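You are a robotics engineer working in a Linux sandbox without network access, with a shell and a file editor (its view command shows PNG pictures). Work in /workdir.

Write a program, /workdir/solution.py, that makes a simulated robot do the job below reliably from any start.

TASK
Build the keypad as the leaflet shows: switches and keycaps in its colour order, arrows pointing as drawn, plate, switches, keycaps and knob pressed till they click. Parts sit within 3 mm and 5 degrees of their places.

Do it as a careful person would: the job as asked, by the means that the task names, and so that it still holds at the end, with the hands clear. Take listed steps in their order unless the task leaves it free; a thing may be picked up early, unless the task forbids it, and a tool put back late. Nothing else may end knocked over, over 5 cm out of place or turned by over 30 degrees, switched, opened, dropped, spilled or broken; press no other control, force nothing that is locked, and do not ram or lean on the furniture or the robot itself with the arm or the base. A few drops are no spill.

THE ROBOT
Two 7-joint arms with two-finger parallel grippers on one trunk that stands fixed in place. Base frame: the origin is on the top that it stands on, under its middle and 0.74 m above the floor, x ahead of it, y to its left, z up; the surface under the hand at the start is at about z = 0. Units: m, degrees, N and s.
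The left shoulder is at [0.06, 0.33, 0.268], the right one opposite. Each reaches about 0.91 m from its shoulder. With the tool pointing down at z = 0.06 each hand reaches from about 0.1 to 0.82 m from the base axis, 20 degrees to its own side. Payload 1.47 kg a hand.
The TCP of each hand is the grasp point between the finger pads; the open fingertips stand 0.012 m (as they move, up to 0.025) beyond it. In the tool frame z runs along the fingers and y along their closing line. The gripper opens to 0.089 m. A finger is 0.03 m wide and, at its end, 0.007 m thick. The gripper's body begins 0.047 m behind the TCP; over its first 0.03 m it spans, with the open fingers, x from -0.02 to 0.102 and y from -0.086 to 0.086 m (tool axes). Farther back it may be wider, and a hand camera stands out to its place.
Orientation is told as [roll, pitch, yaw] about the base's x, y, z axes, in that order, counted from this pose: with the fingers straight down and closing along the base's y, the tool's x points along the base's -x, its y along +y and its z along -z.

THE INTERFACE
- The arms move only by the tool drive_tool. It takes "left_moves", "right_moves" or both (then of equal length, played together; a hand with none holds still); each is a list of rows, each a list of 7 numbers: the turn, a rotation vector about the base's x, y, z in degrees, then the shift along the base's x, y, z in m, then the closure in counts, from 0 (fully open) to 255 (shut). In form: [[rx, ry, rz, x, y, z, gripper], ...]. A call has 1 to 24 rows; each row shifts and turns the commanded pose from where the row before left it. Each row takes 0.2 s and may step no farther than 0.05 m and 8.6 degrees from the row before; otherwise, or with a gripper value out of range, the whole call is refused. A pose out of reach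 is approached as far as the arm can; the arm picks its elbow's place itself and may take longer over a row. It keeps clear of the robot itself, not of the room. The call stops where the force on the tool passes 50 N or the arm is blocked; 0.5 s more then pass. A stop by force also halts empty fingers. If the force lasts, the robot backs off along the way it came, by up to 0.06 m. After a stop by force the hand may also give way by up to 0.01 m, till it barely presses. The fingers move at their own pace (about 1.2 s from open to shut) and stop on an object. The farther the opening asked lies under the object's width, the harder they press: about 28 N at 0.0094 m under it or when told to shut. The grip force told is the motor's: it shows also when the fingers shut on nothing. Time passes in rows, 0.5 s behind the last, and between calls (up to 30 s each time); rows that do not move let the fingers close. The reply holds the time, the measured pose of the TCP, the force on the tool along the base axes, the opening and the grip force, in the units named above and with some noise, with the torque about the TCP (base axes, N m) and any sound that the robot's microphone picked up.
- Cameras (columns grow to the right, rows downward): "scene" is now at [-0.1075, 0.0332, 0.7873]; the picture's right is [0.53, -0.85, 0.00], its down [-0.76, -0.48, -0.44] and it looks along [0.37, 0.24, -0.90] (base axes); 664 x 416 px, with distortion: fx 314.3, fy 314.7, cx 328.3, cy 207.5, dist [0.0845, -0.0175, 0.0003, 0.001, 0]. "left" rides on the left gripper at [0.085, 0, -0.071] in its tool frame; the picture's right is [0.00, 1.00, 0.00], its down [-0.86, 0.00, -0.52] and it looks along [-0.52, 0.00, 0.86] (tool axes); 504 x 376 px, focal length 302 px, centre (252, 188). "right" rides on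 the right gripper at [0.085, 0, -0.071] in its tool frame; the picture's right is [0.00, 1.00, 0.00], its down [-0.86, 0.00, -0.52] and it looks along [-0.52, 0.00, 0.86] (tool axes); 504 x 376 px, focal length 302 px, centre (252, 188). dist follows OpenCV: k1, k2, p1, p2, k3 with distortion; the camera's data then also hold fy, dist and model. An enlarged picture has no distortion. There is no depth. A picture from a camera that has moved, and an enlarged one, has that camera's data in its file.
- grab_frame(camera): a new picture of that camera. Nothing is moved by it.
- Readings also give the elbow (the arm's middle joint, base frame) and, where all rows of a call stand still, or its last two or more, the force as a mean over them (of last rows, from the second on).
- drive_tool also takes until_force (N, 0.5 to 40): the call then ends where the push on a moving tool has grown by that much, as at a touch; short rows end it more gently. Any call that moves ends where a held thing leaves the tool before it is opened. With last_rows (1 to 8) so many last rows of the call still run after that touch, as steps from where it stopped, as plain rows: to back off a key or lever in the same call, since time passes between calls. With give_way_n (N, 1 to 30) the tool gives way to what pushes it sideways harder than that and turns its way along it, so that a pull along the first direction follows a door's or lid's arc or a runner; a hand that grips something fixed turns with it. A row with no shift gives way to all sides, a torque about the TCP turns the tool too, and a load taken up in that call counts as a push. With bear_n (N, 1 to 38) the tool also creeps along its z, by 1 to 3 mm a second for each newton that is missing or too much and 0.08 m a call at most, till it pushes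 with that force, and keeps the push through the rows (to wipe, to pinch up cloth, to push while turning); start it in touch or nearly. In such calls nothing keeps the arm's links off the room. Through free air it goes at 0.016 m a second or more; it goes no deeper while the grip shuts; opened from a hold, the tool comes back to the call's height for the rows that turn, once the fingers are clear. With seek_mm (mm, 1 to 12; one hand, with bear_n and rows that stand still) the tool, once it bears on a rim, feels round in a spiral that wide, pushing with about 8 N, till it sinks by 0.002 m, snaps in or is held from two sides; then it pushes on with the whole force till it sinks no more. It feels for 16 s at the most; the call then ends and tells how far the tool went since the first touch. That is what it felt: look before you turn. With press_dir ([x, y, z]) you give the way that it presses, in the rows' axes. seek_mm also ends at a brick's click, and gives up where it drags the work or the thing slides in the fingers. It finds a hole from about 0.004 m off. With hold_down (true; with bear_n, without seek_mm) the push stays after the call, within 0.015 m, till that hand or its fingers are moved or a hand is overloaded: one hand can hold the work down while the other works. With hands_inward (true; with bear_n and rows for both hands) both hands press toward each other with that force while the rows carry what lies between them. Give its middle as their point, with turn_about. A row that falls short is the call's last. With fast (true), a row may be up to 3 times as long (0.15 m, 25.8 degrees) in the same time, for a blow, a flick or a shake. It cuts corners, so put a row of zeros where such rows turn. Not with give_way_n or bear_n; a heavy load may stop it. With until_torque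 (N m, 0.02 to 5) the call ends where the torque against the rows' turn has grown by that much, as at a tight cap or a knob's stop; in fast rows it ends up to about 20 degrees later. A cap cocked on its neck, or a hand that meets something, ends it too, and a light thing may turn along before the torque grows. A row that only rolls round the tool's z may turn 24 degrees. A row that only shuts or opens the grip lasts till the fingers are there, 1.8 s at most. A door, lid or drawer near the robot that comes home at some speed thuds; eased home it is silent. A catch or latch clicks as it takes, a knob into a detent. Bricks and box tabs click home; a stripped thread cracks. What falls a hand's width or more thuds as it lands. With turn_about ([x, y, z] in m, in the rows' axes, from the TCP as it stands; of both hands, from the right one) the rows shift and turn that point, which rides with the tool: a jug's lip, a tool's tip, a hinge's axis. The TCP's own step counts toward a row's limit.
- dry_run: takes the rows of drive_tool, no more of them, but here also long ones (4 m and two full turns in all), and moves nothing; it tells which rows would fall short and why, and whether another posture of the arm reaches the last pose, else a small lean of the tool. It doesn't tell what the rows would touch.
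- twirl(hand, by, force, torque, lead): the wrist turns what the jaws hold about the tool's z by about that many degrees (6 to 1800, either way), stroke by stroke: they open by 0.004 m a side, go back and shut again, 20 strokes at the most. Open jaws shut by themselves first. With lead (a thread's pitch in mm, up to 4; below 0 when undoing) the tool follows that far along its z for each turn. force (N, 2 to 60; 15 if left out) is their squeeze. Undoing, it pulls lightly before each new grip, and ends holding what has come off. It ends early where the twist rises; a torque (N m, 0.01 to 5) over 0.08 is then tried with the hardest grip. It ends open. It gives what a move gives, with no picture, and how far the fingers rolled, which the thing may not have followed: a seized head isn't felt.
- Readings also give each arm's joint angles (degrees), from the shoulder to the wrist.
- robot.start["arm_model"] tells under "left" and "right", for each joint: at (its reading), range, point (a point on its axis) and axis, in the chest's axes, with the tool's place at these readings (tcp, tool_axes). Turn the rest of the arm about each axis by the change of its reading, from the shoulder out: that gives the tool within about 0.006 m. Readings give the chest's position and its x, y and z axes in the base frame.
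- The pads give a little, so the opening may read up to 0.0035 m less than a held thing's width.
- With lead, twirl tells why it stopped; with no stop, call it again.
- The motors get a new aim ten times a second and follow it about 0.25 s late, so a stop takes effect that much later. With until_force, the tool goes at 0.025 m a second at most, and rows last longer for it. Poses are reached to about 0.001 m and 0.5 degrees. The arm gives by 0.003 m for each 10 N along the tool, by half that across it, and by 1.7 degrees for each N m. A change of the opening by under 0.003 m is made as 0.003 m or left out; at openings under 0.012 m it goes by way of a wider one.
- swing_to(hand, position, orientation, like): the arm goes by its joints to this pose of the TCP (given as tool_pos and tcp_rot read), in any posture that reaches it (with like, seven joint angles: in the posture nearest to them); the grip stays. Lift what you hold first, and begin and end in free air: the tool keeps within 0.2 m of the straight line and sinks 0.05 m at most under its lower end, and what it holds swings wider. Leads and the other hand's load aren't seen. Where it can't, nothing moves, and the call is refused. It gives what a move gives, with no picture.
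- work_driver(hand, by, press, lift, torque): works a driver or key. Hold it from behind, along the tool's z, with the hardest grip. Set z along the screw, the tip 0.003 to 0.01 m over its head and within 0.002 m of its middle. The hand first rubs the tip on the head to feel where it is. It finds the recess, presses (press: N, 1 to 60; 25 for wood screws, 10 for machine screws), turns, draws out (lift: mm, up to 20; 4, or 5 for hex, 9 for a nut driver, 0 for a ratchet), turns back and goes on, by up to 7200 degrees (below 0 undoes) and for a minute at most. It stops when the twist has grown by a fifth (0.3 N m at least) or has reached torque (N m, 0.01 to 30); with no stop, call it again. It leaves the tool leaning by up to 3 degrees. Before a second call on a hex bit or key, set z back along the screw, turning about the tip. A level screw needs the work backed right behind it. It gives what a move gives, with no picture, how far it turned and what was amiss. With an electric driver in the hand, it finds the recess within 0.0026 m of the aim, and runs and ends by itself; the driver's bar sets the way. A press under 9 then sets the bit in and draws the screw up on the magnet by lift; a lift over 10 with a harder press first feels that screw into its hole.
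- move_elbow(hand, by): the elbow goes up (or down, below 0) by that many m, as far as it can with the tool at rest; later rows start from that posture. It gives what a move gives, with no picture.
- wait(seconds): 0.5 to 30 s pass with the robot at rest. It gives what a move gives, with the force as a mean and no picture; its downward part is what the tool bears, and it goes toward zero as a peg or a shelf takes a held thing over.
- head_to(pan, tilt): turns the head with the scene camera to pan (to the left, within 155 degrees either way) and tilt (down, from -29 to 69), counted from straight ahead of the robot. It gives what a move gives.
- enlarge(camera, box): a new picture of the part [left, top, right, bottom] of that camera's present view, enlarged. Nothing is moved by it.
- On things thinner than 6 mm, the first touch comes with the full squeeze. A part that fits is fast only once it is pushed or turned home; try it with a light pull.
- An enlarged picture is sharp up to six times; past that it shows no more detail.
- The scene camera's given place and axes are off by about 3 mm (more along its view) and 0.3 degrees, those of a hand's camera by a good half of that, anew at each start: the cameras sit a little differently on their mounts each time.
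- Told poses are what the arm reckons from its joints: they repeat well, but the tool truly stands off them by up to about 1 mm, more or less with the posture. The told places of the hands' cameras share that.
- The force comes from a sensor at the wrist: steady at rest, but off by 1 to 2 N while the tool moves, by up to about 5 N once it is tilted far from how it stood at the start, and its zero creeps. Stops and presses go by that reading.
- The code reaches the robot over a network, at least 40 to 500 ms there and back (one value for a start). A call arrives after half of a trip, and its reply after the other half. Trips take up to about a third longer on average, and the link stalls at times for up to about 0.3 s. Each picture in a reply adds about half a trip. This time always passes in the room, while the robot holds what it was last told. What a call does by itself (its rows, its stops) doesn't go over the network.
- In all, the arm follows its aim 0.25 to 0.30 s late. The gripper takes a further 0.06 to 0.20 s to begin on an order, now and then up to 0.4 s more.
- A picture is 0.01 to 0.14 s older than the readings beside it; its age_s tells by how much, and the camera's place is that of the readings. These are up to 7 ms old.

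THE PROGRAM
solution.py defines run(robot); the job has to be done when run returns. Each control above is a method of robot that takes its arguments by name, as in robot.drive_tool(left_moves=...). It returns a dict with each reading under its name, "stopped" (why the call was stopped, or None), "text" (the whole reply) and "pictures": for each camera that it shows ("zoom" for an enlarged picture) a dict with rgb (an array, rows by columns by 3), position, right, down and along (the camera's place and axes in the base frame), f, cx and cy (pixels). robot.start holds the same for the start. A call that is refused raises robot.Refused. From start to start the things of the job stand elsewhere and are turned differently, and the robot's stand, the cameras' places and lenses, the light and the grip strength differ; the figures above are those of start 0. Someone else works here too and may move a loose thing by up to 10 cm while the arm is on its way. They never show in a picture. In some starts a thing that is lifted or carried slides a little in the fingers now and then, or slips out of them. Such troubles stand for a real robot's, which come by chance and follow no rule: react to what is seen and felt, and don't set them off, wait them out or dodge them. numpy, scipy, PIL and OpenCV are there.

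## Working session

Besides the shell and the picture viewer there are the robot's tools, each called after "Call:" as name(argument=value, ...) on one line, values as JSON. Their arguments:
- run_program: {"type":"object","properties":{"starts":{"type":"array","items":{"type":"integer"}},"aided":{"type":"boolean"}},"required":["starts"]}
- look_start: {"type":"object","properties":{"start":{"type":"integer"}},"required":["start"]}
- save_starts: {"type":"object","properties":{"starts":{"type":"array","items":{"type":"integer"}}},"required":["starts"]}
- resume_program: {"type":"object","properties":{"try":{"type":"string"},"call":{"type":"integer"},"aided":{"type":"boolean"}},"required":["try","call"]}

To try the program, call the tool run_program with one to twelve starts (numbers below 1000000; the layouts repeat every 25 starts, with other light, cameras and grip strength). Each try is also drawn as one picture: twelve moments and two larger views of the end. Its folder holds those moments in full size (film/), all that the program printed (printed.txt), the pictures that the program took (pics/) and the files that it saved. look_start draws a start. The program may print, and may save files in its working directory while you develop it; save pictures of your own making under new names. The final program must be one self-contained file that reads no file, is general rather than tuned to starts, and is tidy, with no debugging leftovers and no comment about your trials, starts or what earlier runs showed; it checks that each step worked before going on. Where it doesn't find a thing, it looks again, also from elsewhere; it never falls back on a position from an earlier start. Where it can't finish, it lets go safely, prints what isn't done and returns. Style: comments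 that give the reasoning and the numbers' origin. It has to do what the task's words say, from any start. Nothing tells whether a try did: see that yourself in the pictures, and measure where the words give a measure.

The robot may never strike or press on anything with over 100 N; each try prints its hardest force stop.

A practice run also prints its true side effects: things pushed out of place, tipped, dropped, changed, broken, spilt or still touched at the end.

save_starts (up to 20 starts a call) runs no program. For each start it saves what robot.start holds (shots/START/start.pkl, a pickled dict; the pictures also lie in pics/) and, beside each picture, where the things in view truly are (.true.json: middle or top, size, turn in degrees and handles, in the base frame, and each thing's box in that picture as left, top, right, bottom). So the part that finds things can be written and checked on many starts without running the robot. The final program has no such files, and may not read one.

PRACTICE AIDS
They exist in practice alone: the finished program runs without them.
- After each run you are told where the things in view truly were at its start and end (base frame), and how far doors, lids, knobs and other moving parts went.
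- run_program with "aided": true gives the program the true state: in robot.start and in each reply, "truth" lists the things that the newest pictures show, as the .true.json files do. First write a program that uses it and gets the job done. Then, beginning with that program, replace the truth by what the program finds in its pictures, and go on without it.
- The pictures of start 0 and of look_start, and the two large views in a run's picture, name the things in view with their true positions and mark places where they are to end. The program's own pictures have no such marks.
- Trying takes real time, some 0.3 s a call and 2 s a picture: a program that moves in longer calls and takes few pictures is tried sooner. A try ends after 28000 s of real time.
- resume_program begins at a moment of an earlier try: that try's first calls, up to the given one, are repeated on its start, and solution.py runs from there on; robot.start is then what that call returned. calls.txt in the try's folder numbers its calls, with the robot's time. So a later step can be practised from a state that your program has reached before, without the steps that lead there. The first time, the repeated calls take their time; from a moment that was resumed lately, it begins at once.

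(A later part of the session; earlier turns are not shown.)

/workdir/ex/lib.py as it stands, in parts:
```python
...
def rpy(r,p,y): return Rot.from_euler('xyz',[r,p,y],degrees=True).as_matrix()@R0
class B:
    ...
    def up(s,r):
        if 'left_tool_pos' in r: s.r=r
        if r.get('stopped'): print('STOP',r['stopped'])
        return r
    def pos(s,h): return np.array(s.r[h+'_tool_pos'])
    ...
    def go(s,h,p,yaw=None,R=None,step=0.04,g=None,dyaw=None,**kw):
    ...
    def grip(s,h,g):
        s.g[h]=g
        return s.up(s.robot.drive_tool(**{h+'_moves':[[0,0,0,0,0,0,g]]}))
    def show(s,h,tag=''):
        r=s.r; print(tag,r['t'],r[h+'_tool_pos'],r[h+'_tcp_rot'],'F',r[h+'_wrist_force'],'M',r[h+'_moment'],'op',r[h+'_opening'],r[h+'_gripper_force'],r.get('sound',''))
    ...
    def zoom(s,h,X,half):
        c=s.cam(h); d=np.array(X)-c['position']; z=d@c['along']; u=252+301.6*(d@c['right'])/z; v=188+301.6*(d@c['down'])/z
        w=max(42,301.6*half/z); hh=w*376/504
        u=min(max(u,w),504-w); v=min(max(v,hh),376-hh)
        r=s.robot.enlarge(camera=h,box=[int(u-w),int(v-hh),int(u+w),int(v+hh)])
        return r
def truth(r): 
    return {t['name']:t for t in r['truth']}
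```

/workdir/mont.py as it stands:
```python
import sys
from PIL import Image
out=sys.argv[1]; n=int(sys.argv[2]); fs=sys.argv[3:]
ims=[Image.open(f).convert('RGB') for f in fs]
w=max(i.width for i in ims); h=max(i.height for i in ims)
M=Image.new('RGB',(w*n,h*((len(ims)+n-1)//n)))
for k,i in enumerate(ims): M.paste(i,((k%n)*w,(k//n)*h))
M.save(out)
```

View /workdir/v/a.png

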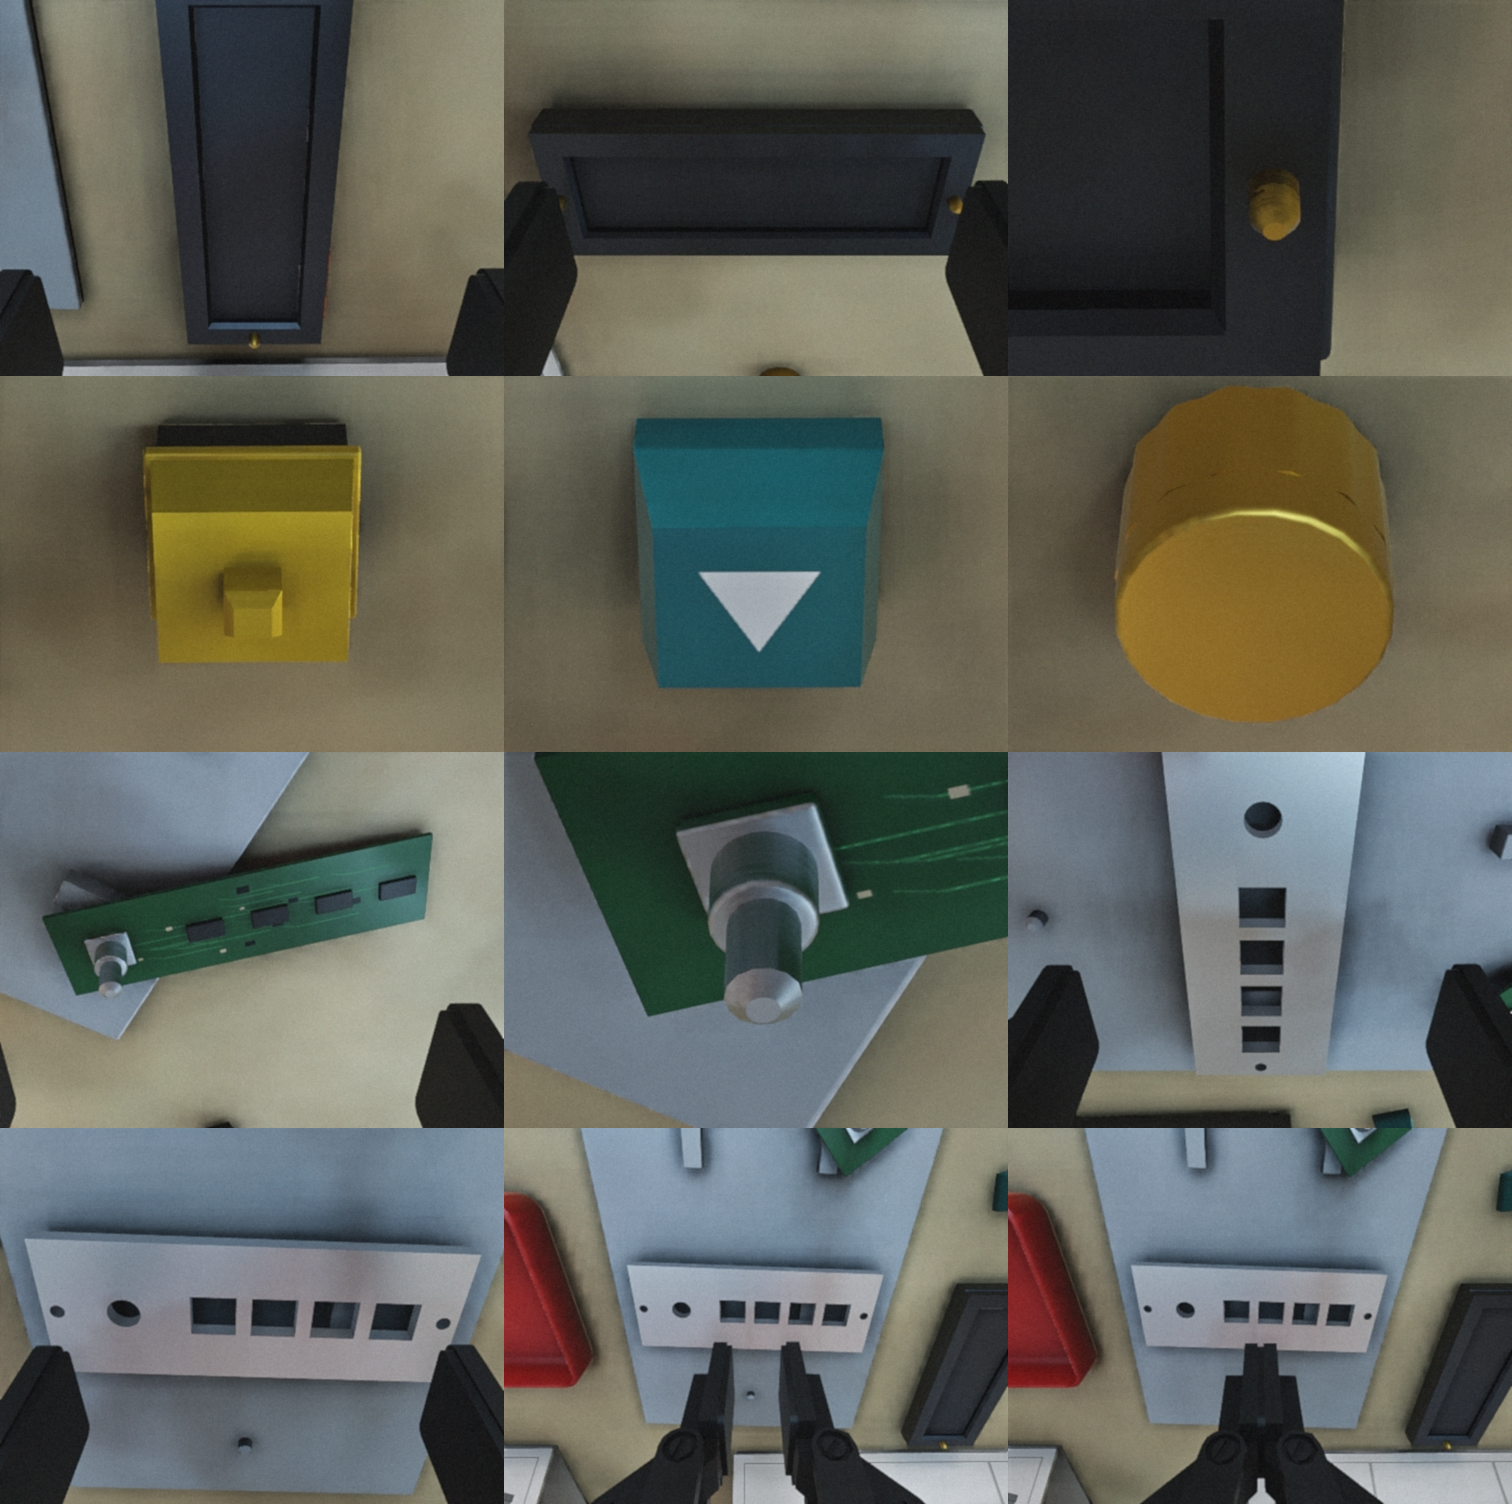

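```bash
cd /workdir; cat > ex/e2.py <<'E'
def run(robot):
    b=B(robot); T=truth(robot.start)
    def sw(h,p,o,like=None):
        try:
            kw=dict(like=like) if like else {}
            r=b.up(robot.swing_to(hand=h,position=p,orientation=o,**kw)); print(r[h+'_tool_pos'],r[h+'_tcp_rot'],r[h+'_joint angles'],r['t'])
        except robot.Refused as e: print('refused',e)
    b.go('left',[0.32,0.42,0.3],0)
    b.go('right',[0.32,0.0,0.3],0)
    # right camera looks at left hand and left base, from the side
    b.go('right',[0.32,0.05,0.32],90+0,dyaw=-270+0)
    b.show('right'); print(b.r['right_joint angles'])
    b.go('right',[0.32,0.12,0.30],R=Rot.from_euler('x',50,degrees=True).as_matrix()@rpy(0,0,90))
    b.show('right'); robot.grab_frame(camera='right')
    b.go('left',[0.32,0.42,0.3],-90)
    robot.grab_frame(camera='right')
    b.grip('left',180)
    robot.grab_frame(camera='right')
    b.go('right',[0.28,0.10,0.30],R=Rot.from_euler('z',45,degrees=True).as_matrix()@Rot.from_euler('x',35,degrees=True).as_matrix()@rpy(0,0,90))
    robot.grab_frame(camera='right')
    b.go('right',[0.28,0.0,0.30],R=Rot.from_euler('z',90,degrees=True).as_matrix()@Rot.from_euler('x',35,degrees=True).as_matrix()@rpy(0,0,90))
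    robot.grab_frame(camera='right')
    b.go('right',[0.2,0.0,0.25],R=rpy(0,0,180))
    robot.grab_frame(camera='right')
    b.go('right',[0.2,0.0,0.25],R=rpy(0,0,130))
    robot.grab_frame(camera='right')
    b.go('left',[0.3,0.3,0.30],R=Rot.from_euler('z',-40,degrees=True).as_matrix()@Rot.from_euler('x',-35,degrees=True).as_matrix()@rpy(0,0,-90))
    robot.grab_frame(camera='left')
    b.go('left',[0.35,0.45,0.30],R=Rot.from_euler('z',30,degrees=True).as_matrix()@Rot.from_euler('x',-15,degrees=True).as_matrix()@rpy(0,0,-90))
    robot.grab_frame(camera='left')
    print(robot.dry_run(right_moves=[[0,0,0,-0.2,0,0,0],[0,0,0,0,0,-0.2,0]])['text'])
    r=robot.dry_run(right_moves=[[0,0,0,-0.1,0.2,0,0],[0,0,0,0,0,-0.2,0]]); print(r)
E
cat ex/lib.py ex/e2.py > solution.py
```

```text
(no output)
```

Call:
run_program(starts=[0], aided=true)

```text
start 0: the program ran to its end; ended at 30 s after 24 calls; force stops 0; side effects: none; picture: runs/007_start0/film.png
truly, at the start (base frame, m): keypad case middle [0.371, 0.168, 0.01], turned 180.0 degrees; keypad board middle [0.193, 0.045, 0.019], turned 38.0 degrees; switch plate middle [0.315, 0.027, 0.017], turned -92.0 degrees; red key switch middle [0.225, 0.275, 0.008], turned 83.0 degrees; blue key switch middle [0.149, 0.145, 0.008], turned 142.0 degrees; brown key switch middle [0.181, 0.222, 0.008], turned 28.0 degrees; yellow key switch middle [0.252, 0.2, 0.008], turned -101.0 degrees; green keycap middle [0.305, 0.419, 0.012], turned -76.0 degrees; orange keycap middle [0.29, 0.528, 0.006], turned 170.0 degrees; purple keycap middle [0.049, 0.205, 0.006], turned 142.0 degrees; teal keycap middle [0.253, 0.156, 0.006], turned -74.0 degrees; volume knob middle [0.36, 0.294, 0.008], turned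 -83.0 degrees; plate holder middle [0.315, 0.027, 0.007], turned -92.0 degrees; leaflet middle [0.555, 0.22, 0.133], turned -89.0 degrees; switch holder middle [0.244, 0.406, 0.003], turned -82.0 degrees; scrap tray middle [0.31, -0.14, 0.013], turned -90.0 degrees
truly, at the end (base frame, m): keypad case middle [0.371, 0.168, 0.01], turned 180.0 degrees; keypad board middle [0.193, 0.045, 0.019], turned 38.0 degrees; switch plate middle [0.315, 0.027, 0.017], turned -92.0 degrees; red key switch middle [0.225, 0.275, 0.008], turned 83.0 degrees; blue key switch middle [0.149, 0.145, 0.008], turned 142.0 degrees; brown key switch middle [0.181, 0.222, 0.008], turned 28.0 degrees; yellow key switch middle [0.252, 0.2, 0.008], turned -101.0 degrees; green keycap middle [0.305, 0.419, 0.012], turned -76.0 degrees; orange keycap middle [0.29, 0.528, 0.006], turned 170.0 degrees; purple keycap middle [0.049, 0.205, 0.006], turned 142.0 degrees; teal keycap middle [0.253, 0.156, 0.006], turned -74.0 degrees; volume knob middle [0.36, 0.294, 0.008], turned -83.0 degrees; plate holder middle [0.315, 0.027, 0.007], turned -92.0 degrees; new lens middle [0.2, -0.18, 0.012], turned -90.0 degrees; scrap tray middle [0.31, -0.14, 0.013], turned -90.0 degrees; switch holder middle [0.244, 0.406, 0.003], turned -82.0 degrees
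arm would meet the other arm; short by 0.055 m and 0.0 degrees; no clear posture reaches the last pose from here; it does with the tool turned by [11.0, 10.0, 0.0] degrees about the base axes)', 'truth': [{'name': 'keypad case', 'centre': [0.371, 0.168, 0.01], 'size': [0.132, 0.05, 0.021], 'yaw': 180.0, 'tilt': 0, 'foot_top_z': [0.0, 0.021]}, {'name': 'keypad board', 'centre': [0.193, 0.045, 0.019], 'size': [0.11, 0.03, 0.02], 'yaw': 38.0, 'tilt': 10, 'foot_top_z': [0.0, 0.038]}, {'name': 'switch plate', 'centre': [0.315, 0.027, 0.017], 'size': [0.13, 0.05, 0.005], 'yaw': -92.0, 'tilt': 0, 'foot_top_z': [0.014, 0.019]}, {'name': 'red key switch', 'centre': [0.225, 0.275, 0.008], 'size': [0.016, 0.016, 0.015], 'yaw': 83.0, 'tilt': 0, 'foot_top_z': [0.0, 0.015]}, {'name': 'blue key switch', 'centre': [0.149, 0.145, 0.008], 'size': [0.016, 0.016, 0.015], 'yaw': 142.0, 'tilt': 0, 'foot_top_z': [0.0, 0.015]}, {'name': 'brown key switch', 'centre': [0.181, 0.222, 0.008], 'size': [0.016, 0.016, 0.015], 'yaw': 28.0, 'tilt': 0, 'foot_top_z': [0.0, 0.015]}, {'name': 'yellow key switch', 'centre': [0.252, 0.2, 0.008], 'size': [0.016, 0.016, 0.015], 'yaw': -101.0, 'tilt': 0, 'foot_top_z': [0.0, 0.015]}, {'name': 'green keycap', 'centre': [0.305, 0.419, 0.012], 'size': [0.018, 0.018, 0.011], 'yaw': -76.0, 'tilt': 0, 'foot_top_z': [0.006, 0.017]}, {'name': 'orange keycap', 'centre': [0.29, 0.528, 0.006], 'size': [0.018, 0.018, 0.011], 'yaw': 170.0, 'tilt': 0, 'foot_top_z': [0.0, 0.011]}, {'name': 'purple keycap', 'centre': [0.049, 0.205, 0.006], 'size': [0.018, 0.018, 0.011], 'yaw': 142.0, 'tilt': 0, 'foot_top_z': [0.0, 0.011]}, {'name': 'teal keycap', 'centre': [0.253, 0.156, 0.006], 'size': [0.018, 0.018, 0.011], 'yaw': -74.0, 'tilt': 0, 'foot_top_z': [0.0, 0.011]}, {'name': 'volume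 knob', 'centre': [0.36, 0.294, 0.008], 'size': [0.02, 0.02, 0.015], 'yaw': -83.0, 'tilt': 0, 'foot_top_z': [0.0, 0.015]}, {'name': 'plate holder', 'centre': [0.315, 0.027, 0.007], 'size': [0.16, 0.22, 0.014], 'yaw': -92.0, 'tilt': 0, 'foot_top_z': [0.0, 0.014]}, {'name': 'new lens', 'centre': [0.2, -0.18, 0.012], 'size': [0.024, 0.024, 0.024], 'yaw': -90.0, 'tilt': 0, 'foot_top_z': [0.0, 0.024]}, {'name': 'scrap tray', 'centre': [0.31, -0.14, 0.013], 'size': [0.12, 0.11, 0.026], 'yaw': -90.0, 'tilt': 0, 'foot_top_z': [0.0, 0.026]}, {'name': 'switch holder', 'centre': [0.244, 0.406, 0.003], 'size': [0.135, 0.22, 0.006], 'yaw': -82.0, 'tilt': 0, 'foot_top_z': [0.0, 0.006]}], 'pictures': {}}
```

```bash
cd /workdir; cut -c1-600 runs/007_start0/printed.txt; python3 mont.py v/a.png 3 $(ls runs/007_start0/pics/0*.png | grep -v /000_)
```

```text
 10.5 [0.32, 0.051, 0.3203] [0.0, -0.2, 89.9] F [-0.2, -0.6, 0.0] M [0.08, -0.03, -0.01] op 0.0888 0.0 
[29.3, -4.1, 25.3, 106.0, 1.9, 77.6, 144.3]
 12.5 [0.3206, 0.1203, 0.2999] [-0.2, -49.9, 90.0] F [-1.1, -0.7, -0.7] M [0.15, -0.1, -0.13] op 0.0888 0.0 
right hand would fall short: row 1, 2 (row 1: the arm would meet the robot's body; short by 0.017 m and 0.0 degrees; no clear posture reaches the last pose from here)
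{'stopped': None, 'text': 'right hand would fall short: row 1, 2 (row 1: the arm would meet the other arm; short by 0.055 m and 0.0 degrees; no clear posture reaches the last pose from here; it does with the tool turned by [11.0, 10.0, 0.0] degrees about the base axes)', 'right hand would fall short': 'row 1, 2 (row 1: the arm would meet the other arm; short by 0.055 m and 0.0 degrees; no clear posture reaches the last pose from here; it does with the tool turned by [11.0, 10.0, 0.0] degrees about the base axes)', 'truth': [{'name': 'keypad case', 'centre': [0.371, 0.168, 0.01], 'size': [0.132
```

View /workdir/v/a.png

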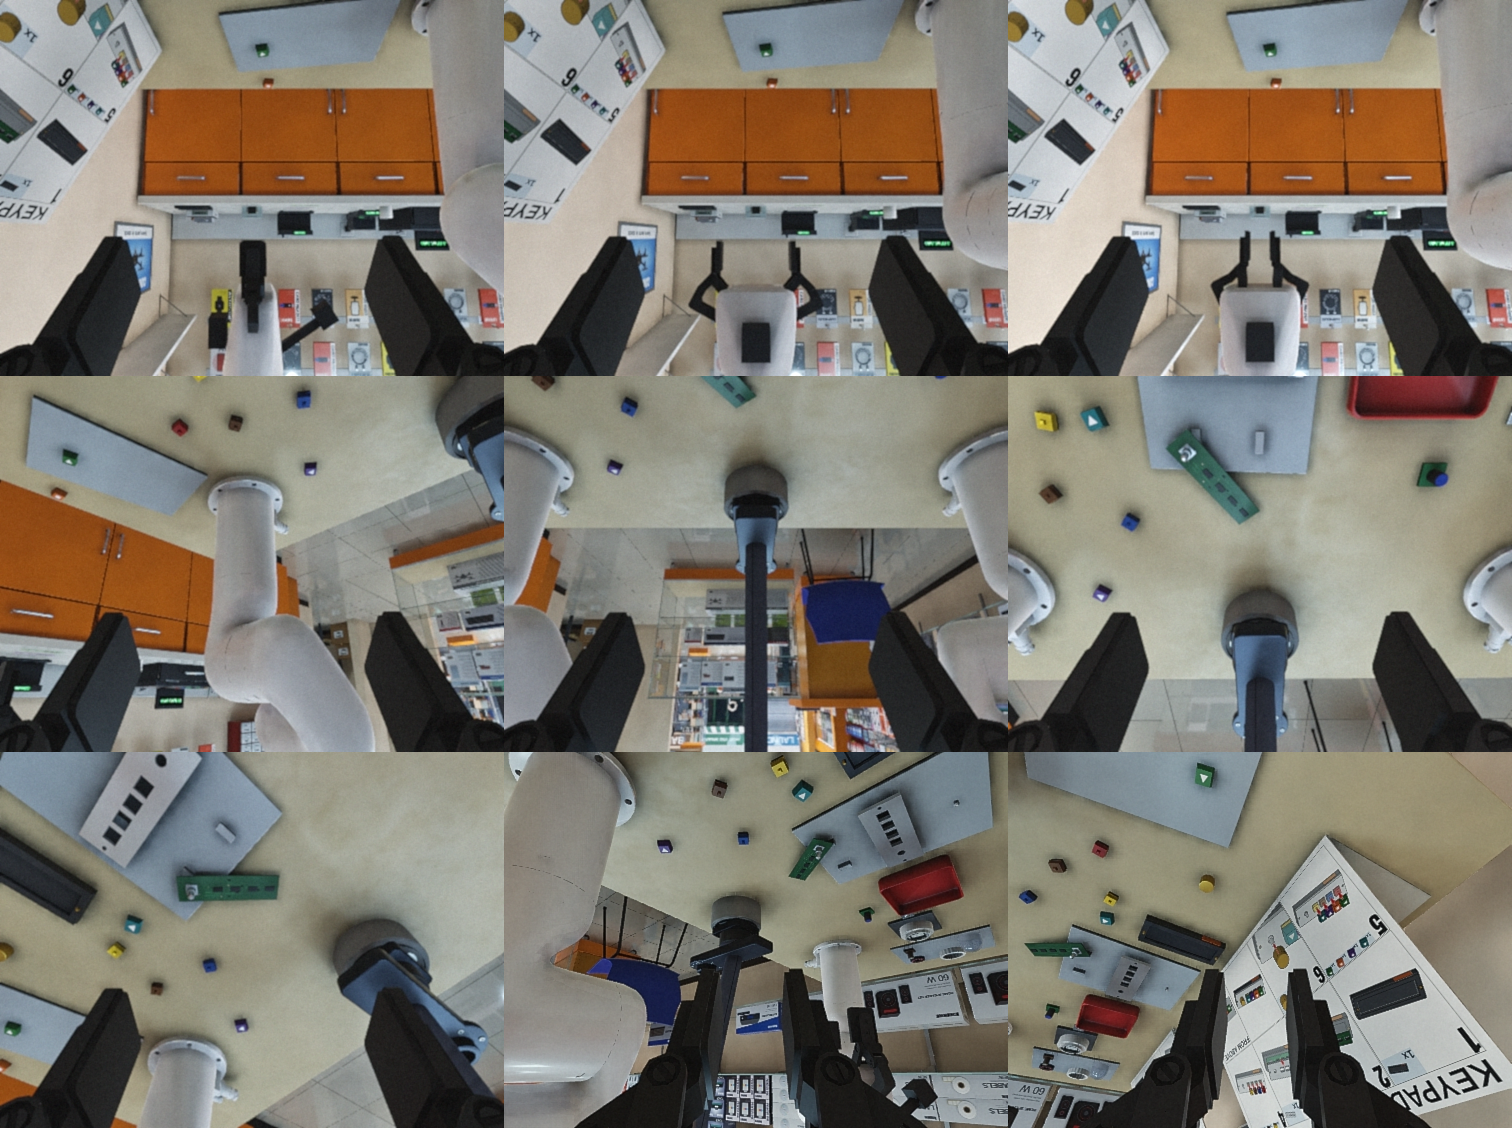

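```bash
cd /workdir
cat > ex/e3.py <<'E'
def run(robot):
    b=B(robot); T=truth(robot.start); h='right'; idx=[]
    b.go('left',[0.25,0.62,0.25],0)
    b.go(h,[0.3,0.1,0.2],0)
    cur=[0]
    def look(name,yaw,z,half,dx=0,X=None,tilt=0,tag=None):
        X=np.array(T[name]['centre']) if X is None else np.array(X)
        R=rpy(0,tilt,yaw)
        p=X-R[:,0]*dx-R[:,2]*z
        if abs(yaw-cur[0])>1:
            b.go(h,b.pos(h)*[1,1,0]+[0,0,0.09],cur[0]); b.go(h,[0.28,0.12,0.09],dyaw=yaw-cur[0]); cur[0]=yaw
        b.go(h,[p[0],p[1],max(p[2],0.07)],R=R); b.go(h,p,R=R)
        r=b.zoom(h,X,half); idx.append(dict(name=tag or name,pic=r['pictures']['zoom'],truth=T[name],pos=b.pos(h),R=b.R(h)))
    for yaw in (0,-70,-160,-250):
        look('keypad case',yaw,0.085,0.085,0.03,X=[0.371,0.168,0.016]) if yaw in(0,-70) else None
        look('keypad case',yaw,0.04,0.03,0.0,X=[0.316,0.168,0.016],tag='case end') if yaw!=-160 else None
        look('yellow key switch',yaw,0.03,0.01,0.0)
        look('yellow key switch',yaw,0.03,0.01,0.0,tilt=-20)
        look('teal keycap',yaw,0.03,0.01,0.0)
        look('teal keycap',yaw,0.03,0.01,0.0,tilt=-20)
        look('switch plate',yaw,0.06,0.08,0.02)
        if yaw!=0:
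            look('keypad board',yaw,0.06,0.07,0.02)
            look('keypad board',yaw,0.03,0.02,0.0,X=[0.193+0.038*.79,0.045+0.038*.616,0.027],tag='encoder',tilt=-10)
        if yaw in (0,-250): look('volume knob',yaw,0.035,0.01,0.0,tilt=-10)
    b.go(h,[0.28,0.12,0.12])
    for g in (0,100,170,200,255):
        b.grip(h,g); op=b.r[h+'_opening']
        for box in ([[60,190,220,310],[284,190,444,310]] if g<150 else [[172,180,332,300]]):
            r=robot.enlarge(camera=h,box=box); idx.append(dict(name='finger',pic=r['pictures']['zoom'],op=op,pos=b.pos(h),R=b.R(h)))
    pickle.dump(idx,open('geo.pkl','wb'))
E
cat ex/lib.py ex/e3.py > solution.py
```

```text
(no output)
```

Call:
run_program(starts=[0], aided=true)

```text
start 0: the program ran to its end; ended at 105 s after 120 calls; force stops 0; side effects: none; picture: runs/008_start0/film.png
truly, at the start (base frame, m): keypad case middle [0.371, 0.168, 0.01], turned 180.0 degrees; keypad board middle [0.193, 0.045, 0.019], turned 38.0 degrees; switch plate middle [0.315, 0.027, 0.017], turned -92.0 degrees; red key switch middle [0.225, 0.275, 0.008], turned 83.0 degrees; blue key switch middle [0.149, 0.145, 0.008], turned 142.0 degrees; brown key switch middle [0.181, 0.222, 0.008], turned 28.0 degrees; yellow key switch middle [0.252, 0.2, 0.008], turned -101.0 degrees; green keycap middle [0.305, 0.419, 0.012], turned -76.0 degrees; orange keycap middle [0.29, 0.528, 0.006], turned 170.0 degrees; purple keycap middle [0.049, 0.205, 0.006], turned 142.0 degrees; teal keycap middle [0.253, 0.156, 0.006], turned -74.0 degrees; volume knob middle [0.36, 0.294, 0.008], turned -83.0 degrees; plate holder middle [0.315, 0.027, 0.007], turned -92.0 degrees; leaflet middle [0.555, 0.22, 0.133],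 turned -89.0 degrees; switch holder middle [0.244, 0.406, 0.003], turned -82.0 degrees; scrap tray middle [0.31, -0.14, 0.013], turned -90.0 degrees
truly, at the end (base frame, m): keypad case middle [0.371, 0.168, 0.01], turned 180.0 degrees; keypad board middle [0.193, 0.045, 0.019], turned 38.0 degrees; switch plate middle [0.315, 0.027, 0.017], turned -92.0 degrees; red key switch middle [0.225, 0.275, 0.008], turned 83.0 degrees; blue key switch middle [0.149, 0.145, 0.008], turned 142.0 degrees; brown key switch middle [0.181, 0.222, 0.008], turned 28.0 degrees; yellow key switch middle [0.302, 0.219, 0.008], turned -104.0 degrees; green keycap middle [0.305, 0.419, 0.012], turned -76.0 degrees; orange keycap middle [0.29, 0.528, 0.006], turned 170.0 degrees; purple keycap middle [0.049, 0.205, 0.006], turned 142.0 degrees; teal keycap middle [0.253, 0.156, 0.006], turned -74.0 degrees; volume knob middle [0.36, 0.294, 0.008], turned -83.0 degrees; plate holder middle [0.315, 0.027, 0.007], turned -92.0 degrees; scrap tray middle [0.31, -0.14, 0.013], turned -90.0 degrees; leaflet middle [0.555, 0.22, 0.133], turned -89.0 degrees; switch holder middle [0.244, 0.406, 0.003], turned -82.0 degrees
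```

```bash
cd /workdir; ls runs/008_start0; cat > sheet.py <<'E'
import numpy as np, cv2
def sheet(ims,out,n=6,scale=0.5,labels=None):
    ims=[cv2.resize(np.ascontiguousarray(i),None,fx=scale,fy=scale,interpolation=cv2.INTER_AREA if scale<1 else cv2.INTER_CUBIC) for i in ims]
    h=max(i.shape[0] for i in ims); w=max(i.shape[1] for i in ims)
    M=np.zeros((h*((len(ims)+n-1)//n),w*n,3),np.uint8)
    for k,i in enumerate(ims):
        y,x=k//n*h,k%n*w; M[y:y+i.shape[0],x:x+i.shape[1]]=i
        cv2.putText(M,str(k if labels is None else labels[k]),(x+3,y+14),0,0.45,(255,0,255),1)
    cv2.imwrite(out,M[...,::-1])
E
python3 -c "
import pickle;from sheet import *
d=pickle.load(open('runs/008_start0/geo.pkl','rb'))
sheet([x['pic']['rgb'] for x in d],'v/a.png',7,0.42)
"
```

```text
calls.txt
film
film.png
geo.pkl
pics
printed.txt
solution.py
```

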